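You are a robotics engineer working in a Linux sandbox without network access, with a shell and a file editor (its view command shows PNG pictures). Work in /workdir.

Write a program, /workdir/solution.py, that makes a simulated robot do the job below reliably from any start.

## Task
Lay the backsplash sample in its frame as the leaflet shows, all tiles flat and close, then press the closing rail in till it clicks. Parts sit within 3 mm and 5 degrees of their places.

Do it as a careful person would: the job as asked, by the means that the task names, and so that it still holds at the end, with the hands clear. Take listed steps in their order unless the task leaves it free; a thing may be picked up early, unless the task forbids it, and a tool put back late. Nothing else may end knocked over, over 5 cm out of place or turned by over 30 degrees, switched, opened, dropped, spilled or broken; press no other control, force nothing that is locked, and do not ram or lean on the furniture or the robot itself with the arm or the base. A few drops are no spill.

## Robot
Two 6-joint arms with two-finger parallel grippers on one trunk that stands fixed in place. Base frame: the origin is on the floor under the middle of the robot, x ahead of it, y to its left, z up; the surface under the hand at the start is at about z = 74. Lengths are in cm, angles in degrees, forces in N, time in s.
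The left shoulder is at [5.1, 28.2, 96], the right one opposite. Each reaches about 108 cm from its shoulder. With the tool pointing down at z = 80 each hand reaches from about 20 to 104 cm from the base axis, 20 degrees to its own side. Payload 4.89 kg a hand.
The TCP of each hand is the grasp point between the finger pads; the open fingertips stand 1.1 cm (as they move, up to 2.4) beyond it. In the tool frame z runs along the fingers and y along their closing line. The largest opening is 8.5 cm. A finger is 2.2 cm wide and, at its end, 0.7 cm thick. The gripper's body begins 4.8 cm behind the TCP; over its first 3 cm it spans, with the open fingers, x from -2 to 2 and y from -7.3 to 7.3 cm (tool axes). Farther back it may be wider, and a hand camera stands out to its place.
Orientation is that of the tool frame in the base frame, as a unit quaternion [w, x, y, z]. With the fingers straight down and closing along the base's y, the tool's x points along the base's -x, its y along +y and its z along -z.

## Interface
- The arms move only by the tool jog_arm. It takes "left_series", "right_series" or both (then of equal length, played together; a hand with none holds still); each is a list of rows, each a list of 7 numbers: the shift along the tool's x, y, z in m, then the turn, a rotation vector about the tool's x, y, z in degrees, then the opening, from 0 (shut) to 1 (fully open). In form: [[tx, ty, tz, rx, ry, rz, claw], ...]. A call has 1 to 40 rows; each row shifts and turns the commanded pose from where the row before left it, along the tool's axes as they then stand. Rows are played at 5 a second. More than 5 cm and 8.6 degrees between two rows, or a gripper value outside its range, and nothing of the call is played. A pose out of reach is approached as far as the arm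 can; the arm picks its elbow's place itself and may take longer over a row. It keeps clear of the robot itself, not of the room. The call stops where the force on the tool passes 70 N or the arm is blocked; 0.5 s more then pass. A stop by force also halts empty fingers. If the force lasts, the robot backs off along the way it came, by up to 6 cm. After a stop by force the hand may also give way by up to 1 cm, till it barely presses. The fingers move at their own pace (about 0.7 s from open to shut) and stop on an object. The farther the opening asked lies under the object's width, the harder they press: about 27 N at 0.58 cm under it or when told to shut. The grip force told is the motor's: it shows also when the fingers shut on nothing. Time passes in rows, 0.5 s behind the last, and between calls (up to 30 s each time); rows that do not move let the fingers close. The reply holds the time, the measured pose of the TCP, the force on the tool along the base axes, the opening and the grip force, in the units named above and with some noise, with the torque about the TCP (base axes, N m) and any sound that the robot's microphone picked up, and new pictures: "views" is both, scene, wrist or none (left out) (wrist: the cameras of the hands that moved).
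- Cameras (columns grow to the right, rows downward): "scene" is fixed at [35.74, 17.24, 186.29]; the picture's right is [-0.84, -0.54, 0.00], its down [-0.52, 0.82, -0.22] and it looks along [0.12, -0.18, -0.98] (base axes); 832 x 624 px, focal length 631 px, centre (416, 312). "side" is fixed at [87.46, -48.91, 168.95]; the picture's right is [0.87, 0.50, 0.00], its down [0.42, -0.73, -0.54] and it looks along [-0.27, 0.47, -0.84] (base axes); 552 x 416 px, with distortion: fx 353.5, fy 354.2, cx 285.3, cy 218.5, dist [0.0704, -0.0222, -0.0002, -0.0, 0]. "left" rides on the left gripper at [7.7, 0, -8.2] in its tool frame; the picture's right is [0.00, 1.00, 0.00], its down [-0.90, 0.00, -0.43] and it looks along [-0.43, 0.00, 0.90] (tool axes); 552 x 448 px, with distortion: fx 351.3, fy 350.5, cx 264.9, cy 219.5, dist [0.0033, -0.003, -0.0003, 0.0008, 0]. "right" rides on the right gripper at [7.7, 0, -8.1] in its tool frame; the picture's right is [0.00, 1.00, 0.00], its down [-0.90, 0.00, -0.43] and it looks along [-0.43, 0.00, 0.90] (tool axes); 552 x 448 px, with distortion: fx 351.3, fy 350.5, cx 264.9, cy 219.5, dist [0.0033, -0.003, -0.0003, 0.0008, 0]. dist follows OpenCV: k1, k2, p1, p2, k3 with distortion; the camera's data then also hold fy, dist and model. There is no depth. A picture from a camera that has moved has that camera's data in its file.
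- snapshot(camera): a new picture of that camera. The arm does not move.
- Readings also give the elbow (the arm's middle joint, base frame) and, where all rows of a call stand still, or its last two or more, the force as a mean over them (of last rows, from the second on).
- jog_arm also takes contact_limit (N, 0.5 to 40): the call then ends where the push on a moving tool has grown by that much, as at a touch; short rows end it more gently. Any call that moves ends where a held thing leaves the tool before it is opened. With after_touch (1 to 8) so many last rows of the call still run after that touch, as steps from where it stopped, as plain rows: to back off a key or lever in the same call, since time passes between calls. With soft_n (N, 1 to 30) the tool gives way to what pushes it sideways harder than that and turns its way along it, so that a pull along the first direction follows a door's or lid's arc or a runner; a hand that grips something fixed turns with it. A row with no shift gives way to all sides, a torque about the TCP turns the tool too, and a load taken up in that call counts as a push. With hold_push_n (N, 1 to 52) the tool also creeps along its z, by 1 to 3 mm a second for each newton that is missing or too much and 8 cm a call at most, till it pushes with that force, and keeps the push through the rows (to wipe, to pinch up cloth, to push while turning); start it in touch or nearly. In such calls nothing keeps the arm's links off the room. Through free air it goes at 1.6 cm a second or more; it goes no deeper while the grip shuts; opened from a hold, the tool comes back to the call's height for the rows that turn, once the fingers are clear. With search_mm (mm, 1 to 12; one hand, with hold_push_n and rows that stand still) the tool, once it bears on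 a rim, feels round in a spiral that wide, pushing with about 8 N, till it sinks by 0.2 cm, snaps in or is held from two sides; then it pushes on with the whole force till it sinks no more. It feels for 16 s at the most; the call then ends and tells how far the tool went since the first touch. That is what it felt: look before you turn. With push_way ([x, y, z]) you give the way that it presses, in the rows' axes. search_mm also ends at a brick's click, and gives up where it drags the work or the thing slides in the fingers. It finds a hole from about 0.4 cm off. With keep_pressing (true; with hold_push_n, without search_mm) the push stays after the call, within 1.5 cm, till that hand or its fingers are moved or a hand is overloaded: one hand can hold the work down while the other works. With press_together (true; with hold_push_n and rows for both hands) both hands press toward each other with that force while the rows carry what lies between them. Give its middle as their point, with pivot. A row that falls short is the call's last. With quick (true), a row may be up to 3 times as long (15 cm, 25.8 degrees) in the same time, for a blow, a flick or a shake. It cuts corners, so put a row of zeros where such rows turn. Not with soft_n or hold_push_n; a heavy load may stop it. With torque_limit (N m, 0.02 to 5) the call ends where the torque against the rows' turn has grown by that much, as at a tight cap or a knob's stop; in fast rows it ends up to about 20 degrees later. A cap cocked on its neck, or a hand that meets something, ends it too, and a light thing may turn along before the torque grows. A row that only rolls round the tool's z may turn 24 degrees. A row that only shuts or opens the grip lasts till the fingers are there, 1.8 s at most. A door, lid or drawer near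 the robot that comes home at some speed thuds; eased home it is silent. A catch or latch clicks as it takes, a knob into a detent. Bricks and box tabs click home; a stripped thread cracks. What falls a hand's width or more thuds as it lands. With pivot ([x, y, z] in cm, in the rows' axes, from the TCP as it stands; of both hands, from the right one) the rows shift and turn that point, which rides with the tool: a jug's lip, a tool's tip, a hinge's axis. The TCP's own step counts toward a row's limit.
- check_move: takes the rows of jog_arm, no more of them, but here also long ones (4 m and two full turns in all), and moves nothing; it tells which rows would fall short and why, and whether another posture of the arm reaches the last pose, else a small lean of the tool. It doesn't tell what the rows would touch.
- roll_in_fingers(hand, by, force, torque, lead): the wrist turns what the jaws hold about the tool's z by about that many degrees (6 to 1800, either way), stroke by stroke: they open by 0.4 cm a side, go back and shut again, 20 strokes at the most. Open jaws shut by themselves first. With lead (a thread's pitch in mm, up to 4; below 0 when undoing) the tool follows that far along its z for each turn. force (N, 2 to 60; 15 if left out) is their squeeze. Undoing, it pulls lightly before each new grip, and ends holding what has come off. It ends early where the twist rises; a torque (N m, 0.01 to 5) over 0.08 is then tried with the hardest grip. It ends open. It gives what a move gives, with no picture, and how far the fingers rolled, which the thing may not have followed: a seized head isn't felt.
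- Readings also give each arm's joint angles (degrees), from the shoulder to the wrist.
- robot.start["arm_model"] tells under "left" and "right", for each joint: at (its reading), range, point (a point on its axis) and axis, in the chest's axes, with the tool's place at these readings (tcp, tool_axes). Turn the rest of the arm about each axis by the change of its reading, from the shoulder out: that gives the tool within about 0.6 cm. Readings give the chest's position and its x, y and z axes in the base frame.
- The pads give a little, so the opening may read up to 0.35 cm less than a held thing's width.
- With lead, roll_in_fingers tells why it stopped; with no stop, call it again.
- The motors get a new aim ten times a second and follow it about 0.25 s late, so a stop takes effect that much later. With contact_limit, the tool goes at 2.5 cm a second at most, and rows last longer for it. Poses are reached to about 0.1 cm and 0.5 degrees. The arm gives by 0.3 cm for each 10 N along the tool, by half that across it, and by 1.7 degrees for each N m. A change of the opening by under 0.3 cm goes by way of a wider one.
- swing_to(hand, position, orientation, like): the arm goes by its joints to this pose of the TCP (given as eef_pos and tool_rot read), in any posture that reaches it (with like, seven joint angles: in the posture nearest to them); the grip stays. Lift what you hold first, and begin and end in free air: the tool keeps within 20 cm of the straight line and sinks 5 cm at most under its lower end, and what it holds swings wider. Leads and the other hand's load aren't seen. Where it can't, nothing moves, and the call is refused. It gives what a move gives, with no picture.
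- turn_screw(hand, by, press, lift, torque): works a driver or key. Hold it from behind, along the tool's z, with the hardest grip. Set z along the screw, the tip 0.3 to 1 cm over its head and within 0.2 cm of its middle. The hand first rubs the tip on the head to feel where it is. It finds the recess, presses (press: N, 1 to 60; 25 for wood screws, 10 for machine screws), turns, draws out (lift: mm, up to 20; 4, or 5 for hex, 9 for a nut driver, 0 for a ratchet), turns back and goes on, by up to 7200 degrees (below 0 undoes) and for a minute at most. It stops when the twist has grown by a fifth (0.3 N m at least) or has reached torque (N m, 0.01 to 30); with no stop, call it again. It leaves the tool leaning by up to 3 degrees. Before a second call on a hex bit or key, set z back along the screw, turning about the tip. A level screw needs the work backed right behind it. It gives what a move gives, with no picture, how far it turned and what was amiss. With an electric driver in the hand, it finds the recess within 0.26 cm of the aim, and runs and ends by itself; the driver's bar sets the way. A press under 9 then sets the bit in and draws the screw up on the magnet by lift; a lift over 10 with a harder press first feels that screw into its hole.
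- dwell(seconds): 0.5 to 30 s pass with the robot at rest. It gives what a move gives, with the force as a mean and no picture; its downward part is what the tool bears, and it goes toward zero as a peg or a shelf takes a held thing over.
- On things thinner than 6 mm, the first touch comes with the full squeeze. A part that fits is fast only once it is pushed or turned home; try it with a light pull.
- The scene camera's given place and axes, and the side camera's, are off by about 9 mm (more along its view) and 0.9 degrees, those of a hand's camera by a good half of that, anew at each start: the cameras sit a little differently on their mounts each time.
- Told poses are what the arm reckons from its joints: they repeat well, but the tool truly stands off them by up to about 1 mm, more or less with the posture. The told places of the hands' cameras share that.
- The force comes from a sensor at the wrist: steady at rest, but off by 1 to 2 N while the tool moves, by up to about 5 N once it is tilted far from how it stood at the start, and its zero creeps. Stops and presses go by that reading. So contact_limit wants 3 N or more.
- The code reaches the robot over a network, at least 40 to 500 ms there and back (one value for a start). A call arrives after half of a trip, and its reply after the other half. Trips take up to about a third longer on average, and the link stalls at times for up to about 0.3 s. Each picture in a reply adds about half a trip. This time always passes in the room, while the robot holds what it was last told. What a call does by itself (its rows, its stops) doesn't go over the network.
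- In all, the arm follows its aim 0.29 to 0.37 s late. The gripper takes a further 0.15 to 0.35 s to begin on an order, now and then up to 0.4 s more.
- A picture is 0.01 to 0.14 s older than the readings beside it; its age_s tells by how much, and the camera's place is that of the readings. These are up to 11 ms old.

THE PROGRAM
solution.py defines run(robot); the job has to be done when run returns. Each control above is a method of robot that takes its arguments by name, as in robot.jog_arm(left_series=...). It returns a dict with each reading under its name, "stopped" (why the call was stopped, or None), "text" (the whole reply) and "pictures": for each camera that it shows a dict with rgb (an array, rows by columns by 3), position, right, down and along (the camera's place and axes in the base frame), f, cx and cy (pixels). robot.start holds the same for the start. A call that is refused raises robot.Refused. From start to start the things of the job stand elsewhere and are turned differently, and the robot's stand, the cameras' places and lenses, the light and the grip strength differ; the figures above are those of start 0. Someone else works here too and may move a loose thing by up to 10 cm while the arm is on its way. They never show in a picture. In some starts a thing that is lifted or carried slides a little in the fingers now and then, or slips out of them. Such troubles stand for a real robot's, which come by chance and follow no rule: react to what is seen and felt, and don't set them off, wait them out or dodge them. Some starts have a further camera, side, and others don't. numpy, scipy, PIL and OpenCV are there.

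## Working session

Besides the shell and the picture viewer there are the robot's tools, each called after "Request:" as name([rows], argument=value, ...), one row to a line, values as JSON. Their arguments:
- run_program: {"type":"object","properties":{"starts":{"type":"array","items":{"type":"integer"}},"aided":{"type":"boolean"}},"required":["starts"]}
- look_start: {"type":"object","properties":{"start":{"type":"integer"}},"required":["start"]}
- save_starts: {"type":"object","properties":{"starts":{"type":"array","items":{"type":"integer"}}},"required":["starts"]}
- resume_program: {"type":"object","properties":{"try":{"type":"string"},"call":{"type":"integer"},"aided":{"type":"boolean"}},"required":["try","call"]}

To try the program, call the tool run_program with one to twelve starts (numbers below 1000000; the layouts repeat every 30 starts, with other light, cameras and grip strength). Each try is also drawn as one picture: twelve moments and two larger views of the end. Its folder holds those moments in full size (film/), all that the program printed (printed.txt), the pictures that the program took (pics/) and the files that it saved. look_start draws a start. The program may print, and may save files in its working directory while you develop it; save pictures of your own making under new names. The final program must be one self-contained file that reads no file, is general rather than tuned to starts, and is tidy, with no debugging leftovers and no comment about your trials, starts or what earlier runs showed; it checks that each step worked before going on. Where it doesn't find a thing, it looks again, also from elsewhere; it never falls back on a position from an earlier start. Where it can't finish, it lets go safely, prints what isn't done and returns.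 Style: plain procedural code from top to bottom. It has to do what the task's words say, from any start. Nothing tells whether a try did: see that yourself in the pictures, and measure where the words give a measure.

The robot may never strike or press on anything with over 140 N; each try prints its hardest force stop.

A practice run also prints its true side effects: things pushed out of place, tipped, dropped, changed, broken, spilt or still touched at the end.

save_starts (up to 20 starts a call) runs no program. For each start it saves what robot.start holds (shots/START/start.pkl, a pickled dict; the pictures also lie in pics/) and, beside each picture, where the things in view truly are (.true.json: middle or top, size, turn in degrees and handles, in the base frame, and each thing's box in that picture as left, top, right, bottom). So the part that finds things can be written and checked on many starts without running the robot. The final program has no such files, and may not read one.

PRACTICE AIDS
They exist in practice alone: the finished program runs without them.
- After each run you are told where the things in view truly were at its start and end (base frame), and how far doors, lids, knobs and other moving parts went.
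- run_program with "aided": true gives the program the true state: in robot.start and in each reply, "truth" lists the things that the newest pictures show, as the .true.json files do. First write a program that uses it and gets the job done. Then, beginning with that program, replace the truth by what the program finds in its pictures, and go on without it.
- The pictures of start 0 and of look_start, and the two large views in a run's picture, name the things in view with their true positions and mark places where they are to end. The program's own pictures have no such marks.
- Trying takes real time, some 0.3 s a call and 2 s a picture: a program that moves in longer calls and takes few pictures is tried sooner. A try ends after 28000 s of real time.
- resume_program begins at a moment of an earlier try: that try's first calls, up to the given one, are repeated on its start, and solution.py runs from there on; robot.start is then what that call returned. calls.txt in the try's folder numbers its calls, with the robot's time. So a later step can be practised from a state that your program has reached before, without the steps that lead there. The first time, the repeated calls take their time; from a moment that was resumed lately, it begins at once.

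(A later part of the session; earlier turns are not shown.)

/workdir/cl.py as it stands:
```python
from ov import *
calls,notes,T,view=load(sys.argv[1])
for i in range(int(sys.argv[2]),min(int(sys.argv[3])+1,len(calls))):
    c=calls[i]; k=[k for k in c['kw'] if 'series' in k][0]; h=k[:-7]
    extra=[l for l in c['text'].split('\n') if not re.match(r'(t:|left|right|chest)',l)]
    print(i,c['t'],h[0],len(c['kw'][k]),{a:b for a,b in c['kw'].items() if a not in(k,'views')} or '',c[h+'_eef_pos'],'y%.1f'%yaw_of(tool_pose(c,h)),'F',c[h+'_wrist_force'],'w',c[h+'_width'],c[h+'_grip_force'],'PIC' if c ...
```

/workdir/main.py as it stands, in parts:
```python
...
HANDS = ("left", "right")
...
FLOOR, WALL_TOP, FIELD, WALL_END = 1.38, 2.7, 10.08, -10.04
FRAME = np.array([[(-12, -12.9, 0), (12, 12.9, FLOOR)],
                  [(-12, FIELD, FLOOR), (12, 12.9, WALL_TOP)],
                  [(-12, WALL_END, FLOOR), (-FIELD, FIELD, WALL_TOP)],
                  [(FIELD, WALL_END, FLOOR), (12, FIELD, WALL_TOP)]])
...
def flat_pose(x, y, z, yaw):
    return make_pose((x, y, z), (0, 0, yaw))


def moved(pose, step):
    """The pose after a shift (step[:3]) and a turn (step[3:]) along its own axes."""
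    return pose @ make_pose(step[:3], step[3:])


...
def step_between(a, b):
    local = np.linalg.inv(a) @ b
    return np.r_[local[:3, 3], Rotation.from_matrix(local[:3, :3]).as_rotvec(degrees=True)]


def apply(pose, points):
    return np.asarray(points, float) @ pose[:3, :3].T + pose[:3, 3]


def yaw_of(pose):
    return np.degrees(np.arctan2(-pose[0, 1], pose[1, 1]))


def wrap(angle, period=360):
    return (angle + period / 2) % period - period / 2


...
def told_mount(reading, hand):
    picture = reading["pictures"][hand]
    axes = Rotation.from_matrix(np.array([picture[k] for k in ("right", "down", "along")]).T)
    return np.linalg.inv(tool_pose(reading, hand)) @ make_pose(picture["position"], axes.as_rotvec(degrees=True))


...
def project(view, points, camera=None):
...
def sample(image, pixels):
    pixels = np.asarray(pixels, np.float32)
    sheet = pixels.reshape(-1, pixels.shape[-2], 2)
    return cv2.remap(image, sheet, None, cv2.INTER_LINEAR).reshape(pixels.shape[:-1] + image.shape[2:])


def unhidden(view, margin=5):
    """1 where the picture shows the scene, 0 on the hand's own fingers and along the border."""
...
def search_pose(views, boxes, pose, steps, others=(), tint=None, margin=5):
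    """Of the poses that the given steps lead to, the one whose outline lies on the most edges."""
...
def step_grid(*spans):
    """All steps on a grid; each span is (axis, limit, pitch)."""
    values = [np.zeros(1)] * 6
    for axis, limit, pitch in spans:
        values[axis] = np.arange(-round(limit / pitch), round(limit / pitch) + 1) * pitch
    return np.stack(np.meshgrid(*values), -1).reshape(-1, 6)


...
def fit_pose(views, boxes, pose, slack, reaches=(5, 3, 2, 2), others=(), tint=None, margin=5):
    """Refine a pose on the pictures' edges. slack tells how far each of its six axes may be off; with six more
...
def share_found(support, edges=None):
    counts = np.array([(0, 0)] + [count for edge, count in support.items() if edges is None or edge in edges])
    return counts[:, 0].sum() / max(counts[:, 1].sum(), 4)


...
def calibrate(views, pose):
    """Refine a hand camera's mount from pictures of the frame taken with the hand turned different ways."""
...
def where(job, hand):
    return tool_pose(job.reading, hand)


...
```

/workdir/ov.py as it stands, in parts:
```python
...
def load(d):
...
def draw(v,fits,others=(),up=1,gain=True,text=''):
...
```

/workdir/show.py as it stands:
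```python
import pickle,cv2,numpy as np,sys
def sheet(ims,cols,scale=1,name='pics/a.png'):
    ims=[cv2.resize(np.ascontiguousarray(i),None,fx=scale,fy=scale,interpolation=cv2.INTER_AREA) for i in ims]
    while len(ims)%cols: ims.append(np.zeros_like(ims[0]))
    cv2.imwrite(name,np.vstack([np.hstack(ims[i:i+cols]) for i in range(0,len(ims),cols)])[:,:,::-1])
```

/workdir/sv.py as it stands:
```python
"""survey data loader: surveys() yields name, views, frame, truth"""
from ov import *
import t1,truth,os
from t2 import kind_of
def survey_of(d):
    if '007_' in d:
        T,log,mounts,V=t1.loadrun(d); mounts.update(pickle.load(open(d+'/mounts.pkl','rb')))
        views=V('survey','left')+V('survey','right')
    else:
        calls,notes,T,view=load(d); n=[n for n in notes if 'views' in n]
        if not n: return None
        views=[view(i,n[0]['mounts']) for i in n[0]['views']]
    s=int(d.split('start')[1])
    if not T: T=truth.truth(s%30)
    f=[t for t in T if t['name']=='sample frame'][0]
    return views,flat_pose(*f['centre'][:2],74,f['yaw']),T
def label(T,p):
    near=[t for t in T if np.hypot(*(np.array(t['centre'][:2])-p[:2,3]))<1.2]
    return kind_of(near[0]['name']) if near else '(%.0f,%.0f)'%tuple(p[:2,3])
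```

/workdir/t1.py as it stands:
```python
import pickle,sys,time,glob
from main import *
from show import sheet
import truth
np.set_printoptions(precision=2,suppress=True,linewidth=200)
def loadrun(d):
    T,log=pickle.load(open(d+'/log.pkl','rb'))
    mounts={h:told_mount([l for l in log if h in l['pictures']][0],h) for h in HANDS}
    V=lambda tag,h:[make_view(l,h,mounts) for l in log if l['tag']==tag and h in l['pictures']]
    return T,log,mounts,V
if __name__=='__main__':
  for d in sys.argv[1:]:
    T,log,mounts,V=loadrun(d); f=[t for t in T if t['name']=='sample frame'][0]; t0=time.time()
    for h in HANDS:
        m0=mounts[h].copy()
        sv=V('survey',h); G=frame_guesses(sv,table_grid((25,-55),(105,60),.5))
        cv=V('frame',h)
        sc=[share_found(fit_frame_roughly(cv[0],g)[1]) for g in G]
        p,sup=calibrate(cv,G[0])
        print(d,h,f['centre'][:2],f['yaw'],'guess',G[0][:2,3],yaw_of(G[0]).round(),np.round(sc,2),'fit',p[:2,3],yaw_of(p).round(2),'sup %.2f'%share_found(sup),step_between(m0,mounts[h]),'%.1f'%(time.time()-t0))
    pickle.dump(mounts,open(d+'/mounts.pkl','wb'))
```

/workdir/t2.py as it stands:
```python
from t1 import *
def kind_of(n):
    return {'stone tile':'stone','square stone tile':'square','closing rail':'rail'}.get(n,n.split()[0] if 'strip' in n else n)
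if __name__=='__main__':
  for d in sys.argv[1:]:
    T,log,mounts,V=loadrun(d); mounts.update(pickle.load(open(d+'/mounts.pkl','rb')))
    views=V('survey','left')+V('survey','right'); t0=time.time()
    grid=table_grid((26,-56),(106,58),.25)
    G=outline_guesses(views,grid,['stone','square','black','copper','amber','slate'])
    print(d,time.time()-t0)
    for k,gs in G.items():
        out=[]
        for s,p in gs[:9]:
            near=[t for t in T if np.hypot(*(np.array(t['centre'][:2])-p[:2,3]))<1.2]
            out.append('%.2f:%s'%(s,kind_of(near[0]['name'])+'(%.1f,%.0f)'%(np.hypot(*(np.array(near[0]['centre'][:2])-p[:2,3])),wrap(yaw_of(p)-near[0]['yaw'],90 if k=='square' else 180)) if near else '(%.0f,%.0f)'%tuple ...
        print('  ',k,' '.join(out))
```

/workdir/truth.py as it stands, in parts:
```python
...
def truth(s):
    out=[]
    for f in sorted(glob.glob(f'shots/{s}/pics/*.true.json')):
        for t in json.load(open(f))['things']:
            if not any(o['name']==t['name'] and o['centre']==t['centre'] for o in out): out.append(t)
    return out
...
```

View /workdir/pics/a.png

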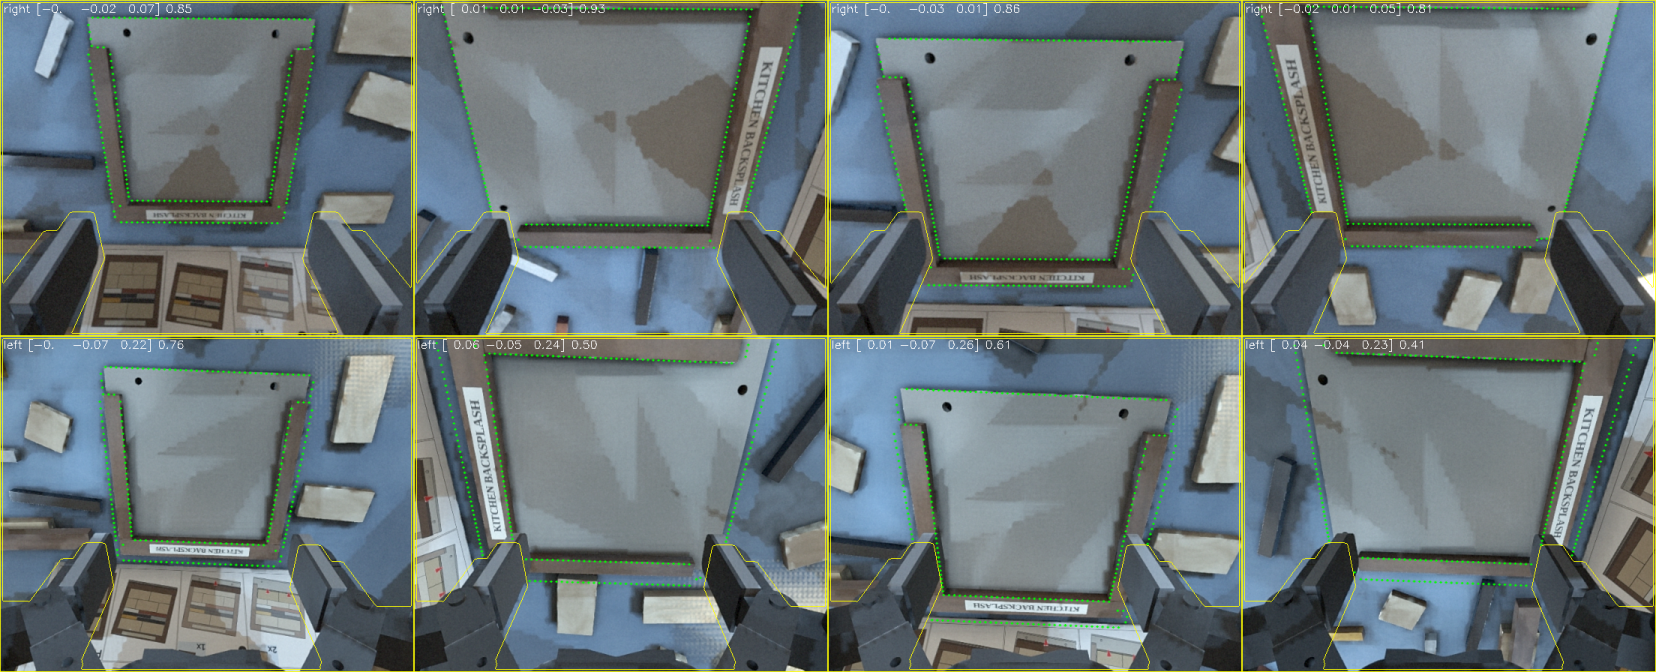

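```bash
cd /workdir && cat > t14.py <<'E'
from t9 import *
import main
def cases():
    for d in sorted(glob.glob('runs/01[34]_*'))+['runs/012_start6','runs/012_start20']:
        calls,notes,T,view=load(d)
        if not T: T=truth.truth(int(d.split('start')[1])%30)
        f=[t for t in T if t['name']=='sample frame'][0]
        idx=[i for i,c in enumerate(calls) if i and c['pictures']]
        cal=idx[12:20] if '014' in d else idx[6:14]
        for h in HANDS:
            m={h:told_mount([c for c in calls if h in c['pictures']][0],h)}
            V=[view(i,m) for i in cal if h in calls[i]['pictures']]; far=[view(i,m) for i in idx[:6] if h in calls[i]['pictures']]
            for v in V+far: v['mounts']=m
            yield d[5:],h,m,V,far,flat_pose(*f['centre'][:2],74,f['yaw'])
BROWN=(1.8,-1.5,0)
def rough_new(view, pose, others=()):
    pose = search_pose([view], FRAME, pose, step_grid((0, 2.4, 0.15), (1, 2.4, 0.15), (2, 1.0, 0.5), (5, 4, 1)), others, BROWN, 25)
    return fit_pose([view], FRAME, pose, (1, 1, 1, 0.5, 0.5, 2), (8, 6, 4, 3), others, BROWN, 25)
if __name__=='__main__':
  old=main.fit_frame_roughly
  for d,h,m,V,far,F in cases():
    told=m[h].copy(); out=[]
    for name,f in (('old',old),('new',rough_new)):
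        main.fit_frame_roughly=f; m[h]=told.copy()
        pose,s=calibrate(V,moved(F,(.5,-.4,0,0,0,1.5)))
        pose,s2=fit_pose(V+far,FRAME,pose,(0.5,0.5,0,0,0,1,.3,.3,.3,.3,.3,.3),(5,4,3,2,2),margin=8)
        out.append('%.2f %.2f %s %s'%(share_found(s),share_found(s2),step_between(F,pose)[[0,1,5]],step_between(told,m[h])))
    print(d.ljust(11),h[0],' | '.join(out))
E
time python3 t14.py 2>&1 | grep -v -i warn
```

```text
013_start10 l 0.90 0.89 [ 0.03 -0.05 -0.28] [ 0.03  0.14 -0.01 -0.06  0.24  0.25] | 0.90 0.89 [ 0.03 -0.05 -0.28] [ 0.03  0.14 -0.01 -0.06  0.24  0.25]
013_start10 r 0.92 0.90 [ 0.01 -0.15 -0.42] [-0.55  0.04  0.11 -0.61 -0.53  0.32] | 0.92 0.90 [ 0.01 -0.15 -0.42] [-0.55  0.04  0.11 -0.61 -0.53  0.32]
013_start20 l 0.92 0.90 [ 0.08 -0.01 -0.46] [ 0.16  0.1   0.49  0.37 -0.32  0.03] | 0.92 0.89 [ 0.08 -0.01 -0.46] [ 0.16  0.1   0.49  0.37 -0.33  0.03]
013_start20 r 0.96 0.94 [ 0.06 -0.02 -0.35] [ 0.19 -0.33  0.09 -0.17  0.23 -0.52] | 0.96 0.94 [ 0.06 -0.02 -0.35] [ 0.19 -0.33  0.09 -0.17  0.23 -0.52]
013_start26 l 0.88 0.86 [ 0.15 -0.   -0.1 ] [ 0.18  0.7   0.24  0.38 -0.01  0.27] | 0.88 0.86 [ 0.15 -0.   -0.1 ] [ 0.18  0.7   0.24  0.38 -0.01  0.27]
013_start26 r 0.91 0.88 [ 0.07 -0.04  0.15] [ 0.25  0.16 -0.01 -0.32  0.26 -0.12] | 0.91 0.88 [ 0.08 -0.04  0.15] [ 0.25  0.16 -0.01 -0.32  0.26 -0.12]
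013_start3  l 0.89 0.84 [ 0.02 -0.04 -0.41] [-0.22  0.12 -0.41 -0.1  -0.42  0.84] | 0.89 0.84 [ 0.02 -0.04 -0.41] [-0.22  0.12 -0.41 -0.1  -0.42  0.83]
013_start3  r 0.74 0.77 [ 0.13  0.04 -0.35] [ 0.24 -0.38  1.27 -0.13 -0.67 -0.17] | 0.75 0.77 [ 0.13  0.04 -0.35] [ 0.24 -0.38  1.27 -0.13 -0.67 -0.17]
014_start12 l 0.87 0.82 [ 0.01  0.02 -0.51] [-0.9   0.5   0.37 -0.1  -0.4   0.53] | 0.87 0.82 [ 0.01  0.02 -0.51] [-0.9   0.5   0.37 -0.1  -0.39  0.53]
014_start12 r 0.89 0.88 [ 0.06 -0.04 -0.57] [-0.48  0.16 -0.02 -0.07 -0.73  0.22] | 0.89 0.88 [ 0.06 -0.04 -0.57] [-0.48  0.16 -0.02 -0.07 -0.73  0.22]
014_start13 l 0.94 0.90 [ 0.05 -0.08 -0.43] [-0.32 -0.12  0.16  0.41  0.03  0.02] | 0.93 0.90 [ 0.05 -0.08 -0.42] [-0.32 -0.12  0.16  0.41  0.03  0.02]
014_start13 r 0.92 0.90 [ 0.03 -0.12 -0.47] [ 0.51  0.38 -0.23 -0.12 -0.03 -0.15] | 0.92 0.90 [ 0.03 -0.12 -0.47] [ 0.51  0.38 -0.23 -0.12 -0.03 -0.15]
014_start17 l 0.73 0.63 [-0.09  0.34  2.8 ] [-0.38 -0.11 -0.79 -1.32  1.2  -2.45] | 0.93 0.90 [-0.07  0.08  0.42] [ 0.27  0.57 -0.9   0.05  0.04 -0.49]
014_start17 r 0.88 0.85 [0.03 0.06 0.2 ] [ 0.39  0.74  0.53  0.39  0.19 -0.78] | 0.88 0.85 [0.03 0.06 0.2 ] [ 0.39  0.74  0.53  0.39  0.19 -0.78]
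014_start19 l 0.91 0.86 [-0.02  0.07 -0.36] [-0.62  0.16  0.38 -0.21  0.13 -0.1 ] | 0.91 0.86 [-0.02  0.07 -0.37] [-0.62  0.16  0.38 -0.21  0.13 -0.1 ]
014_start19 r 0.87 0.85 [ 0.08  0.04 -0.46] [-0.17 -0.05  1.15 -0.58 -0.09 -0.07] | 0.87 0.85 [ 0.08  0.04 -0.46] [-0.17 -0.05  1.15 -0.58 -0.09 -0.07]
014_start2  l 0.92 0.90 [ 0.03 -0.01 -0.5 ] [-0.2  -0.17 -0.96  0.02  0.31 -0.43] | 0.92 0.90 [ 0.03 -0.01 -0.5 ] [-0.2  -0.17 -0.96  0.02  0.31 -0.43]
014_start2  r 0.87 0.86 [-0.02 -0.05 -0.4 ] [-0.01  0.26 -0.59 -0.22 -0.04 -0.24] | 0.87 0.86 [-0.02 -0.05 -0.4 ] [-0.01  0.26 -0.59 -0.22 -0.04 -0.24]
014_start26 l 0.86 0.84 [ 0.17 -0.01 -0.13] [ 0.26  0.72  0.25  0.45 -0.17  0.22] | 0.86 0.84 [ 0.17 -0.01 -0.13] [ 0.26  0.72  0.25  0.45 -0.17  0.22]
014_start26 r 0.89 0.87 [ 0.08 -0.04  0.07] [ 0.24  0.16 -0.02 -0.31  0.27 -0.  ] | 0.89 0.87 [ 0.08 -0.04  0.07] [ 0.24  0.16 -0.02 -0.31  0.27 -0.  ]
014_start27 l 0.95 0.90 [-0.02  0.06 -0.38] [-0.41 -0.15 -0.93  0.34  0.71  0.03] | 0.95 0.89 [-0.02  0.06 -0.38] [-0.41 -0.15 -0.93  0.34  0.71  0.03]
014_start27 r 0.89 0.86 [-0.1   0.03 -0.48] [ 0.52 -0.26 -0.53  0.06 -0.01 -0.99] | 0.89 0.86 [-0.1   0.03 -0.49] [ 0.52 -0.26 -0.53  0.06 -0.01 -0.99]
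014_start37 l 0.58 0.59 [0.15 0.57 0.26] [-0.05 -0.15 -0.19  0.   -0.52 -0.38] | 0.88 0.84 [ 0.15 -0.05  0.23] [-0.13  0.53 -1.31  0.18 -0.4  -0.3 ]
014_start37 r 0.85 0.84 [ 0.12 -0.    0.08] [-0.01 -0.13 -0.14  0.03  0.14 -0.4 ] | 0.85 0.84 [ 0.12 -0.    0.08] [-0.01 -0.13 -0.14  0.03  0.14 -0.4 ]
014_start41 l 0.86 0.87 [-0.01 -0.02  0.29] [-0.38  0.16  0.49  0.23 -0.23  0.18] | 0.86 0.87 [-0.01 -0.02  0.29] [-0.38  0.16  0.49  0.23 -0.23  0.18]
014_start41 r 0.91 0.90 [-0.   -0.04  0.29] [ 0.08 -0.06  0.54 -0.68  0.17 -0.27] | 0.91 0.90 [-0.   -0.04  0.29] [ 0.08 -0.06  0.54 -0.68  0.17 -0.27]
014_start5  l 0.95 0.94 [0.04 0.01 0.07] [ 0.1  -0.11 -0.4   0.19 -0.01 -0.61] | 0.95 0.94 [0.04 0.01 0.07] [ 0.1  -0.11 -0.4   0.19 -0.01 -0.61]
014_start5  r 0.90 0.90 [0.1  0.11 0.06] [-0.09  0.05 -0.88  0.33 -0.14  0.68] | 0.90 0.90 [0.1  0.11 0.06] [-0.08  0.05 -0.88  0.33 -0.14  0.68]
014_start54 l 0.91 0.90 [ 0.08 -0.    0.45] [-0.01  0.27 -0.4  -0.26 -0.32 -0.05] | 0.91 0.90 [ 0.08 -0.    0.45] [-0.01  0.27 -0.4  -0.27 -0.32 -0.05]
014_start54 r 0.95 0.94 [-0.08 -0.06  0.51] [ 0.4  -0.02 -0.26 -0.23  0.33 -0.18] | 0.95 0.94 [-0.08 -0.06  0.51] [ 0.4  -0.02 -0.26 -0.23  0.33 -0.18]
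014_start8  l 0.88 0.86 [ 0.05 -0.02 -0.39] [ 0.28 -0.44  0.9   0.19  0.23 -0.57] | 0.88 0.86 [ 0.05 -0.02 -0.39] [ 0.28 -0.44  0.9   0.19  0.23 -0.57]
014_start8  r 0.89 0.87 [-0.05 -0.07 -0.46] [ 0.05 -0.08  0.21 -0.54  0.19  0.21] | 0.89 0.87 [-0.05 -0.07 -0.46] [ 0.05 -0.08  0.21 -0.54  0.19  0.21]
012_start6  l 0.93 0.91 [ 0.06  0.04 -0.49] [ 0.12  0.18 -0.16  0.41 -0.17  0.26] | 0.93 0.91 [ 0.06  0.04 -0.49] [ 0.12  0.18 -0.16  0.41 -0.18  0.27]
012_start6  r 0.88 0.87 [ 0.06 -0.01 -0.39] [ 0.18 -0.16  0.06 -0.14 -0.03  0.13] | 0.88 0.87 [ 0.06 -0.01 -0.39] [ 0.18 -0.16  0.06 -0.14 -0.03  0.13]
012_start20 l 0.91 0.88 [ 0.05 -0.01 -0.33] [ 0.21  0.11  0.49  0.43 -0.32 -0.08] | 0.91 0.89 [ 0.05 -0.01 -0.33] [ 0.21  0.11  0.49  0.42 -0.32 -0.08]
012_start20 r 0.96 0.94 [ 0.05 -0.02 -0.38] [ 0.26 -0.3   0.09 -0.1   0.12 -0.54] | 0.96 0.94 [ 0.05 -0.02 -0.38] [ 0.26 -0.3   0.09 -0.1   0.12 -0.54]
real	1m6.552s
user	1m24.601s
sys	0m8.348s
```

```bash
cd /workdir && cat > t13.py <<'E'
from t14 import *
main.fit_frame_roughly=rough_new
for d,h,m,V,far,F in cases():
    if d=='013_start3' and h=='right':
        pose,s=calibrate(V,F)
        pose,s2=fit_pose(V+far,FRAME,pose,(0.5,0.5,0,0,0,1,.3,.3,.3,.3,.3,.3),(5,4,3,2,2),margin=8)
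        print(s2, V[0]['dist'],V[0]['focal'])
        sheet([draw(v,[(FRAME,pose)],up=1.5) for v in V],2,1); break
E
python3 t13.py | sed 's/np.int64//g'
```

```text
{(0): ((75), (78)), (1): ((131), (133)), (5): ((58), (73)), (6): ((12), (12)), (7): ((12), (12)), (12): ((145), (191)), (15): ((143), (207)), (17): ((2), (4)), (18): ((5), (5)), (19): ((3), (3)), (24): ((5), (6)), (25): ((4), (4)), (27): ((2), (7)), (29): ((106), (173)), (30): ((115), (115)), (36): ((3), (6)), (37): ((2), (2)), (39): ((1), (4)), (40): ((62), (137)), (41): ((50), (60)), (42): ((53), (61)), (43): ((72), (83))} [ 0. -0. -0.  0.  0.] (351.3, 350.5)
```

View /workdir/pics/a.png

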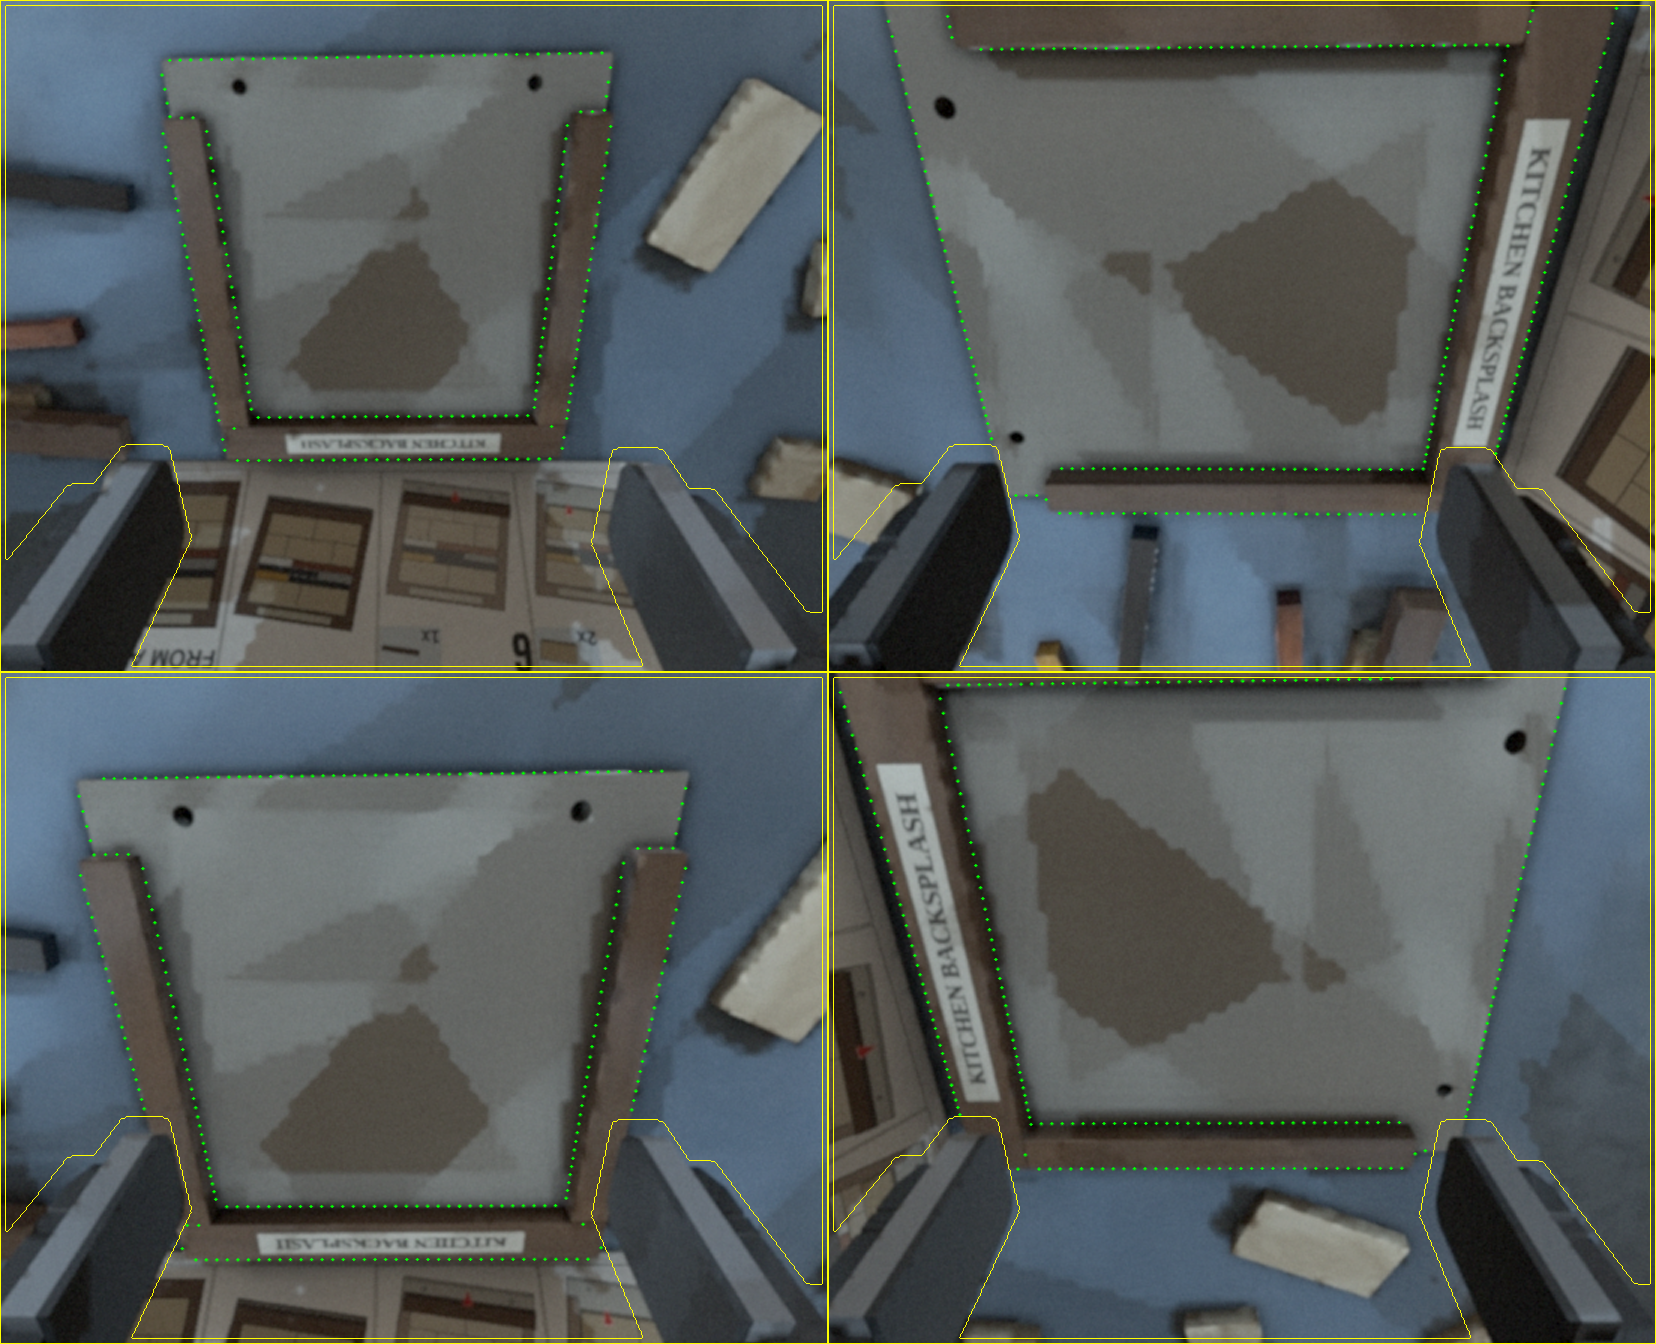

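```bash
cd /workdir && cat > t15.py <<'E'
from t14 import *
main.fit_frame_roughly=rough_new
import itertools
for d,h,m,V,far,F in itertools.islice(cases(),0,24,3):
    pose,s=calibrate(V,F)
    pose,s2=fit_pose(V+far,FRAME,pose,(0.5,0.5,0,0,0,1,.3,.3,.3,.3,.3,.3),(5,4,3,2,2),margin=8)
    out=[]
    # mean profiles across the label and walls in the top plane
    def prof(P):
        acc=[];
        for v in V:
            px=project(v,apply(pose,P)); w=sample(unhidden(v,8),px)>.99; c=sample(v['log'],px)[...,2]
            acc.append(np.where(w,c,np.nan))
        return np.nanmean(np.nanmean(acc,0),0)
    def edge(c,span,other,axis,sign):
        t=np.arange(c-span,c+span,.01); P=np.array([[(a,b,WALL_TOP) if axis==0 else (b,a,WALL_TOP) for a in t] for b in other])
        g=ndimage.gaussian_filter1d(prof(P),3,order=1)*sign; return t[np.nanargmax(g)]
    us=np.linspace(-6,6,40); vs=np.linspace(10.8,12.2,9)
    print(d,h,np.round([edge(-7.3,.6,vs,0,1),edge(7.3,.6,vs,0,-1),edge(10.6,.35,us,1,1),edge(12.4,.35,us,1,-1)],2))
E
python3 t15.py 2>&1 | grep -v -i -e warn -e nanmean
```

```text
013_start10 left [-7.59  7.52 10.69 12.38]
013_start20 right [-7.57  7.53 10.71 12.37]
013_start3 left [-7.59  7.54 10.7  12.37]
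014_start12 right [-7.57  7.54 10.71 12.37]
014_start17 left [-7.57  7.54 10.69 12.37]
014_start19 right [-7.59  7.55 10.71 12.4 ]
014_start26 left [-7.6   7.49 10.67 12.4 ]
014_start27 right [-7.6   7.55 10.68 12.4 ]
```

```bash
cd /workdir && cat > t16.py <<'E'
from t14 import *
main.fit_frame_roughly=rough_new
import itertools
def plate(u0,v0,u1,v1,z): return [(u0,v0,z-0.005),(u1,v1,z)]
TOPS=np.array([plate(-12,-12.9,12,12.9,FLOOR),plate(-12,FIELD,12,12.9,WALL_TOP),plate(-12,WALL_END,-FIELD,FIELD,WALL_TOP),plate(FIELD,WALL_END,12,FIELD,WALL_TOP)])
R=[]
for d,h,m,V,far,F in itertools.islice(cases(),0,36,2):
    pose,s=calibrate(V,F)
    pose,s2=fit_pose(V+far,FRAME,pose,(0.5,0.5,0,0,0,1,.3,.3,.3,.3,.3,.3),(5,4,3,2,2),margin=8)
    def edge(v,c,span,other,axis,z):
        t=np.arange(c-span,c+span,.01); P=np.array([[(a,b,z) if axis==0 else (b,a,z) for a in t] for b in other])
        px=project(v,apply(pose,P)); w=(sample(unhidden(v,8),px)>.99).all(1)
        if w.sum()<8: return np.nan
        c=sample(v['log'],px)[w].mean(0); g=np.linalg.norm(ndimage.gaussian_filter1d(c,3,order=1,axis=0),axis=1); return t[np.argmax(g)]
    L=np.linspace(-9,9,40)
    r=[[edge(v,c,.2,L,a,z) for c,a,z in ((-12,0,2.7),(-FIELD,0,2.7),(FIELD,0,2.7),(12,0,2.7),(FIELD,1,2.7),(12.9,1,2.7),(-12.9,1,FLOOR))] for v in V]
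    R.append(r)
R=np.array(R); print(np.nanmedian(R,0)); print(np.nanstd(R,0))
E
python3 t16.py 2>&1 | grep -v -i -e warn -e nanm -e nanv
```

```text
[[-12.02 -10.08  10.01  11.97   9.99  12.89 -12.92]
 [-11.96 -10.02  10.02  12.    10.04  12.91 -12.9 ]
 [-12.01 -10.06  10.03  11.98  10.    12.88 -12.96]
 [-12.02 -10.     9.96  11.91  10.04  12.89 -12.91]]
[[0.03 0.03 0.03 0.02 0.03 0.03 0.02]
 [0.04 0.03 0.03 0.01 0.04 0.01 0.01]
 [0.02 0.02 0.03 0.02 0.04 0.03 0.03]
 [0.01 0.02 0.02 0.04 0.04 0.01 0.02]]
```

```bash
cd /workdir && for s in 3 10; do grep -E "nudged|landed|pushed|check|held" runs/013_start$s/notes.txt | sed -e 's/ sup.*//' -e 's/^#[0-9]* t[0-9]* //' | tr -s ' ' | paste - - - - - | sed -e 's/held \([a-z]*\) \[[^]]*\]/\1/' -e 's/\t/ | /g' -e 's/\[[^]]*,[^]]*\]//g' -e 's/check [a-z]*/check/' | cut -c1-230; echo; done
```

```text
stone true[-0.08 0.01 0.06] y0.4 tilt0 | nudged 0.02 True  | landed [-0.02 -1.84 0. ] False True  | pushed [-0. 0.06 -0.02 0. -0.23 -0.09] False  | check [ 0.11 -0.04 -0.09] true[0.08 0.04 0.02] y0.3 tilt0
stone true[-0.09 -0.01 0.06] y0.4 tilt1 | nudged 0.08 True  | landed [-0.01 -1.81 0.01] False True  | pushed [ 0.03 -0.02 -0.03 0.11 0.23 0.08] False  | check [-0.05 -0.05 -0.42] true[-0.03 0.04 0.02] y0.3 tilt0
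black true[ 0.01 -0.03 -0.01] y0.2 tilt0 | nudged 0.07 True  | landed [ 0.07 -1.94 0.01] False False  | pushed [ 0.06 0.03 -0.24 -0. 0.34 0.25] False  | check [-0.05 -0.35 -0.37] true[ 0. -0.63 0.02] y0.7 tilt0
amber true[0.08 0.07 0.02] y-0.4 tilt0 | nudged 0.03 True  | landed [-0.03 -1.9 0.03] False True  | pushed [ 0.06 -0.03 -0.09 -0.23 0.23 -0.08] False  | check [-0.07 -0.01 0.72] true[-0.15 -0.01 0.02] y0.3 tilt0
slate true[ 0.01 0.05 -0.02] y0.0 tilt0 | nudged 0.08 True  | landed [ 0.07 -2. 0.02] False True  | pushed [ 0.02 0. 0.06 -0.34 0.11 -0.12] False  | check [ 0.09 -0.1 0.48] true[ 0.11 -0.33 0.02] y0.4 tilt0
black true[ 0.13 0.06 -0.04] y0.4 tilt0 | nudged 0.03 True  | landed [-0.02 -2.03 0.03] False True  | pushed [-0.02 -0.03 0.03 -0.11 -0.12 -0.23] False  | check [ 0. 0.06 -0.66] true[-0.17 -0.09 0.02] y0.3 tilt0
copper true[-0.02 0.02 0.05] y-0.1 tilt0 | nudged 0.09 True  | landed [ 0.04 -2.01 -0.02] False True  | pushed [-0.03 -0.01 -0.03 -0.35 0.34 -0.1 ] False  | check [-0.05 -0.15 0.11] true[ 0.14 -0.08 0.02] y0.4 tilt0
pearl true[ 0.18 -0.02 -0. ] y0.2 tilt0 | nudged 0.01 True  | landed [-0.01 -1.96 0.01] False True  | pushed [-0.08 0.03 -0.03 0. -0.11 -0.41] False  | check [-0.06 -0.15 0.42] true[-0.17 -0.03 0.02] y0.3 tilt0
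square true[-0. 0.06 -0.03] y0.1 tilt0 | nudged 0.06 True  | landed [ 0.04 -1.95 0.02] False True  | pushed [ 0. 0.03 -0.09 -0.34 0.11 -0.09] False  | check [ 0.1 -0.02 0.43] true[0.03 0.35 0.02] y0.4 tilt0
stone true[-0.05 -0.02 0.04] y-0.5 tilt0 | nudged 0.06 True  | landed [ 0.06 -1.88 -0.02] False True  | pushed [ 0.02 0.03 -0.09 0.12 -0.23 0.06] False  | check [ 0.08 -0.06 -0.19] true[0.13 0. 0.02] y-0.6 tilt0
square true[-0.01 0.04 0.02] y-0.3 tilt0 | nudged 0.13 True  | landed [-0.11 -1.91 0.04] False True  | pushed [-0.03 -0.03 0.04 0.34 -0.11 0.15] False  | check [-0.16 0.22 0.1 ] true[-0.13 0.17 0.02] y0.5 tilt0
stone true[ 0.02 0.01 -0.01] y0.0 tilt1 | nudged 0.05 True  | landed [ 0.01 -1.86 0. ] False True  | pushed [-0.02 -0. -0.06 -0.11 -0.23 0.14] False  | check [ 0.11 -0.03 -0.04] true[0.12 0.05 0.02] y-0.6 tilt0
stone true[-0.04 0. 0.06] y-0.2 tilt0 | nudged 0.08 True  | landed [-0.04 -1.87 0.03] False True  | pushed [-0.02 0.04 -0.03 0.12 -0.11 0.21] False  | check [-0.09 0.08 -0.66] true[-0.11 0.12 0.02] y0.3 tilt0
rail true[-0.21 -0.07 -0.27] y0.0 tilt1 | rail landed [-0.17 -0.32 0.83 -0.33 0.24 0.26] stopped in row 17 (right hand): the force on the tool changed by as much as was asked; the commanded pose now lies on the row's line, as far 

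stone true[ 0.01 -0.01 0.01] y-0.0 tilt0 | nudged 0.06 True  | landed [ 0.04 -1.8 0.01] False True  | pushed [-0.01 0.04 -0.04 0.11 -0. 0.14] False  | check [ 0.1 -0. 0.06] true[ 0.04 -0.03 0.02] y0.2 tilt0
stone true[0.07 0.02 0.03] y0.1 tilt0 | nudged 0.12 True  | landed [-0.09 -1.88 0.02] False True  | pushed [-0.01 -0.01 -0.03 0.11 -0. -0.07] False  | check [-0.05 0. 0.01] true[-0.09 0.03 0.02] y0.3 tilt0
black true[-0.08 0.07 -0.07] y-0.0 tilt0 | nudged 0.16 True  | landed [ 0.15 -1.93 0.06] False True  | pushed [-0.03 -0.02 -0.07 -0.11 0.35 -0.15] False  | check [-0.03 0.01 -0.05] true[0.1 0.15 0.02] y0.4 tilt0
amber true[ 0.02 -0.07 -0. ] y-0.0 tilt0 | nudged 0.04 True  | landed [-0.03 -1.84 0.03] False True  | pushed [-0.03 -0.01 0.03 -0. -0.11 -0.41] False  | check [-0.13 0.02 0.11] true[-0.07 0.05 0.02] y0.5 tilt0
slate true[-0.01 -0.05 -0.03] y0.1 tilt0 | nudged 0.02 True  | landed [ 0.01 -1.98 0.04] False True  | pushed [ 0. -0.02 0.08 0. 0.11 -0.2 ] False  | check [ 0.08 -0.05 0.42] true[0.06 0.04 0.02] y0.4 tilt0
black true[0.07 0.09 0.03] y0.1 tilt0 | nudged 0.16 True  | landed [-0.14 -1.88 0.04] False True  | pushed [ 0. -0.02 -0.02 0. 0.11 -0.27] False  | check [-0. -0.14 1.79] true[-0.03 -0.4 0.02] y0.4 tilt0
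copper true[0.13 0.05 0. ] y-0.0 tilt0 | nudged -0.01 True  | landed [-0.01 -1.89 0.04] False True  | pushed [ 0.03 0. -0.04 -0.12 -0.11 -0.29] False  | check [-0.04 -0.03 -0.29] true[0.08 0.06 0.02] y0.4 tilt0
pearl true[-0.05 0.1 0. ] y-0.0 tilt0 | nudged 0.04 True  | landed [-0.03 -1.92 0.02] False True  | pushed [-0.08 0.01 0.03 0. 0. -0.18] False  | check [-0.1 -0.02 0.14] true[-0.09 0.1 0.02] y0.4 tilt0
square true[ 0.04 -0. -0. ] y-0.5 tilt0 | nudged -0.23 False  | landed [ 0.04 -2. 0.04] False True  | pushed [-0.04 -0.21 -0.05 0.23 -0.12 0.24] False  | check [ 0.1 0.07 -0. ] true[0.1 0.09 0.02] y-0.8 tilt0
stone true[ 0.02 0.04 -0.02] y0.5 tilt0 | nudged 0.22 True  | landed [ 0.21 -2.01 0.04] False True  | pushed [ 0.03 0.03 0. 0.23 -0.12 0.36] False  | check [ 0.07 0.03 -0.2 ] true[0.08 0.08 0.02] y-0.7 tilt0
```

```bash
cd /workdir && cat > tr.py <<'E'
"""tr.py RUN : after each check, the true place error of the tile (true frame axes) and my frame's error"""
from ov import *
from t2 import kind_of
calls,notes,T,view=load(sys.argv[1]); F=None
for n in notes:
    if 'place' in n:
        t=calls[n['call']].get('truth',[]); f=[x for x in t if x['name']=='sample frame']
        if not f: continue
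        f=f[0]; y=notes[0]['frame']; F=flat_pose(*f['centre'][:2],74,f['yaw']+np.clip(wrap(yaw_of(y)-f['yaw']),-.5,.5))
        p=n['place']; c=[(apply(np.linalg.inv(F),x['centre'])-p.pose[:3,3])[:2] for x in t if kind_of(x['name'])==p.kind]
        print(n['call'],p.kind.ljust(7),'true',min(c,key=np.linalg.norm) if c else '','frame',f['centre'][:2],f['yaw'],'mine',step_between(F,n['frame'])[[0,1,5]])
E
python3 tr.py 013_start3; python3 tr.py 013_start10
```

```text
54 stone   true [ 0.08 -0.01] frame [67.8, -4.0] -89.0 mine [ 0.01 -0.05  0.09]
76 stone   true [-0.02 -0.02] frame [67.8, -4.0] -89.0 mine [ 0.02 -0.07  0.08]
100 black   true [ 0.04 -0.2 ] frame [67.9, -4.0] -89.0 mine [ 0.02  0.41 -0.28]
144 amber   true [-0.06 -0.  ] frame [67.9, -4.0] -89.0 mine [ 0.1  -0.    0.12]
165 slate   true [ 0.12 -0.4 ] frame [67.9, -4.0] -89.0 mine [ 0.01 -0.08 -0.03]
186 black   true [-0.07 -0.11] frame [67.9, -4.0] -89.0 mine [ 0.1  -0.02  0.07]
207 copper  true [ 0.11 -0.17] frame [67.9, -4.0] -89.0 mine [-0.03 -0.09 -0.01]
229 pearl   true [-0.09 -0.07] frame [67.9, -4.0] -89.0 mine [ 0.08 -0.06  0.12]
250 square  true [ 0.07 -0.1 ] frame [67.9, -4.0] -89.0 mine [ 0.04 -0.44 -0.01]
272 stone   true [ 0.11 -0.07] frame [67.9, -4.0] -89.0 mine [-0.02 -0.08  0.02]
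294 square  true [-0.12  0.05] frame [67.9, -4.0] -89.0 mine [ 0.01 -0.11 -0.11]
315 stone   true [ 0.12 -0.03] frame [67.9, -4.0] -89.0 mine [ 0.01 -0.09 -0.03]
337 stone   true [-0.08  0.07] frame [67.9, -4.0] -89.0 mine [ 0.02 -0.06  0.12]
56 stone   true [ 0.03 -0.08] frame [65.6, 4.2] -91.0 mine [-0.   -0.04  0.04]
79 stone   true [-0.07 -0.05] frame [65.6, 4.2] -91.0 mine [ 0.02 -0.08  0.01]
101 black   true [ 0.1  -0.01] frame [65.6, 4.2] -91.0 mine [-0.01 -0.17 -0.12]
123 amber   true [-0.09 -0.09] frame [65.6, 4.2] -91.0 mine [-0.04 -0.12 -0.2 ]
144 slate   true [ 0.04 -0.12] frame [65.6, 4.2] -91.0 mine [-0.02 -0.17 -0.12]
165 black   true [-0.04 -0.59] frame [65.6, 4.2] -91.0 mine [-0.02 -0.18 -0.1 ]
186 copper  true [ 0.08 -0.08] frame [65.6, 4.2] -91.0 mine [-0.   -0.15 -0.12]
207 pearl   true [-0.12 -0.06] frame [65.6, 4.2] -91.0 mine [-0.03 -0.14 -0.1 ]
229 square  true [0.05 0.06] frame [65.6, 4.2] -91.0 mine [-0.05 -0.02  0.07]
250 stone   true [0.09 0.02] frame [65.6, 4.2] -91.0 mine [ 0.02 -0.06  0.01]
```

```bash
cd /workdir && python3 cl.py 013_start10 151 165 | cut -c1-170; grep -n "^#1[56]" runs/013_start10/notes.txt | cut -c1-200 | head -12;  python3 - <<'E'
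from ov import *
ims=[]
for d,c in (('013_start10',165),('013_start3',165),('013_start3',100),('013_start3',250)):
    calls,notes,T,view=load(d); ns=[n for n in notes if n['call']==c]
    ims.append(draw(view(c,ns[0]['mounts']),ns[0]['fits'],ns[0]['others'],up=1.4,text=d))
sheet(ims,2,1)
E
```

```text
151 329.0 r 14  [66.01, 1.06, 81.34] y88.9 F [-0.2, 0.0, -0.5] w 1.63 44.5   
152 330.1 r 1  [66.01, 1.06, 81.32] y88.9 F [-0.1, 0.5, -1.3] w 1.63 43.7 PIC  
153 331.7 r 3  [65.59, 1.15, 79.67] y89.4 F [-0.8, 0.3, -0.8] w 1.63 44.2   
154 334.1 r 8 {'contact_limit': 4.0} [65.56, 1.15, 78.14] y89.4 F [-0.3, 1.0, -1.1] w 1.63 43.7   
155 336.8 r 13 {'contact_limit': 3.5} [65.54, 0.74, 78.12] y89.2 F [-0.2, 1.1, -1.4] w 1.63 43.9  stopped in row 10 (right hand): the force on the tool changed by as much
156 338.6 r 7 {'contact_limit': 4.0} [65.56, 0.74, 77.87] y89.4 F [-0.7, 1.0, 0.5] w 1.63 43.6  stopped in row 5 (right hand): the force on the tool changed by as much as
157 340.4 r 4  [65.57, 0.74, 77.88] y89.4 F [-0.6, 0.6, -0.9] w 2.23 0.0   
158 341.9 r 3  [65.54, 0.72, 79.86] y89.4 F [-0.5, 0.3, -1.1] w 2.23 0.1   
159 345.1 r 12  [63.04, 0.74, 79.16] y-0.7 F [0.1, 0.2, -0.1] w 7.03 0.1   
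160 347.4 r 7 {'contact_limit': 5.0} [63.07, 0.75, 77.21] y-0.6 F [-0.5, 0.7, -0.4] w 7.03 0.0   
161 350.8 r 13 {'contact_limit': 9.0} [65.52, 0.73, 77.28] y-0.6 F [-0.9, 0.8, -0.6] w 7.03 0.3   
162 351.9 r 1  [65.14, 0.73, 77.3] y-0.6 F [-0.4, 1.0, -0.7] w 7.03 0.1   
163 353.3 r 3  [65.12, 0.72, 80.27] y-0.6 F [0.0, 0.5, -1.4] w 7.03 0.0   
164 355.0 r 4  [67.08, 2.32, 95.2] y-0.6 F [-0.3, 0.6, -1.1] w 8.52 0.0   
165 356.0 r 1  [67.09, 2.33, 95.18] y-0.6 F [-0.5, 0.6, -0.9] w 8.52 0.0 PIC  
61:#150 t323 gripped black 1.63 43.6 [ 0.   -0.04  0.12 -0.32  0.16 -0.48]
62:#153 t330 held black [ 0.02 -0.04  0.01  0.02 -0.4  -0.01] true[0.07 0.09 0.03] y0.1 tilt0 sup 0.68 1:29/29 3:0/16 5:7/7 6:2/4
63:#153 t330 frame [ 0.03 -0.51  0.56] sup 0.75 1:0/2 15:18/18 29:0/2 39:0/5 42:63/75 43:0/6
64:#156 t337 nudged 0.16 True [-0.2, 1.1, -1.4]
65:#157 t339 landed [-0.14 -1.88  0.04] False True [-0.7, 1.0, 0.5]
66:#161 t347 push 2.45 False [-0.5, 0.7, -0.4]
67:#162 t351 push 0.0 False [-0.9, 0.8, -0.6]
68:#162 t351 pushed [ 0.   -0.02 -0.02  0.    0.11 -0.27] False [-0.9, 0.8, -0.6]
69:#166 t356 frame [-0.02  0.5  -0.54] sup 0.91 15:35/35 18:2/2 19:2/2 27:1/2 29:8/19 30:35/36 39:2/2 40:19/19 43:35/35
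70:#166 t356 check black [-0.   -0.14  1.79] true[-0.03 -0.4   0.02] y0.4 tilt0 sup 0.63 0:10/22 3:18/22 6:0/1 7:1/1
71:#168 t360 refit copper [ 0.05 -0.05  1.39] [ 0.15  0.47 -0.76  0.05] sup 0.90 1:31/32 3:27/32 4:3/4 7:2/2
```

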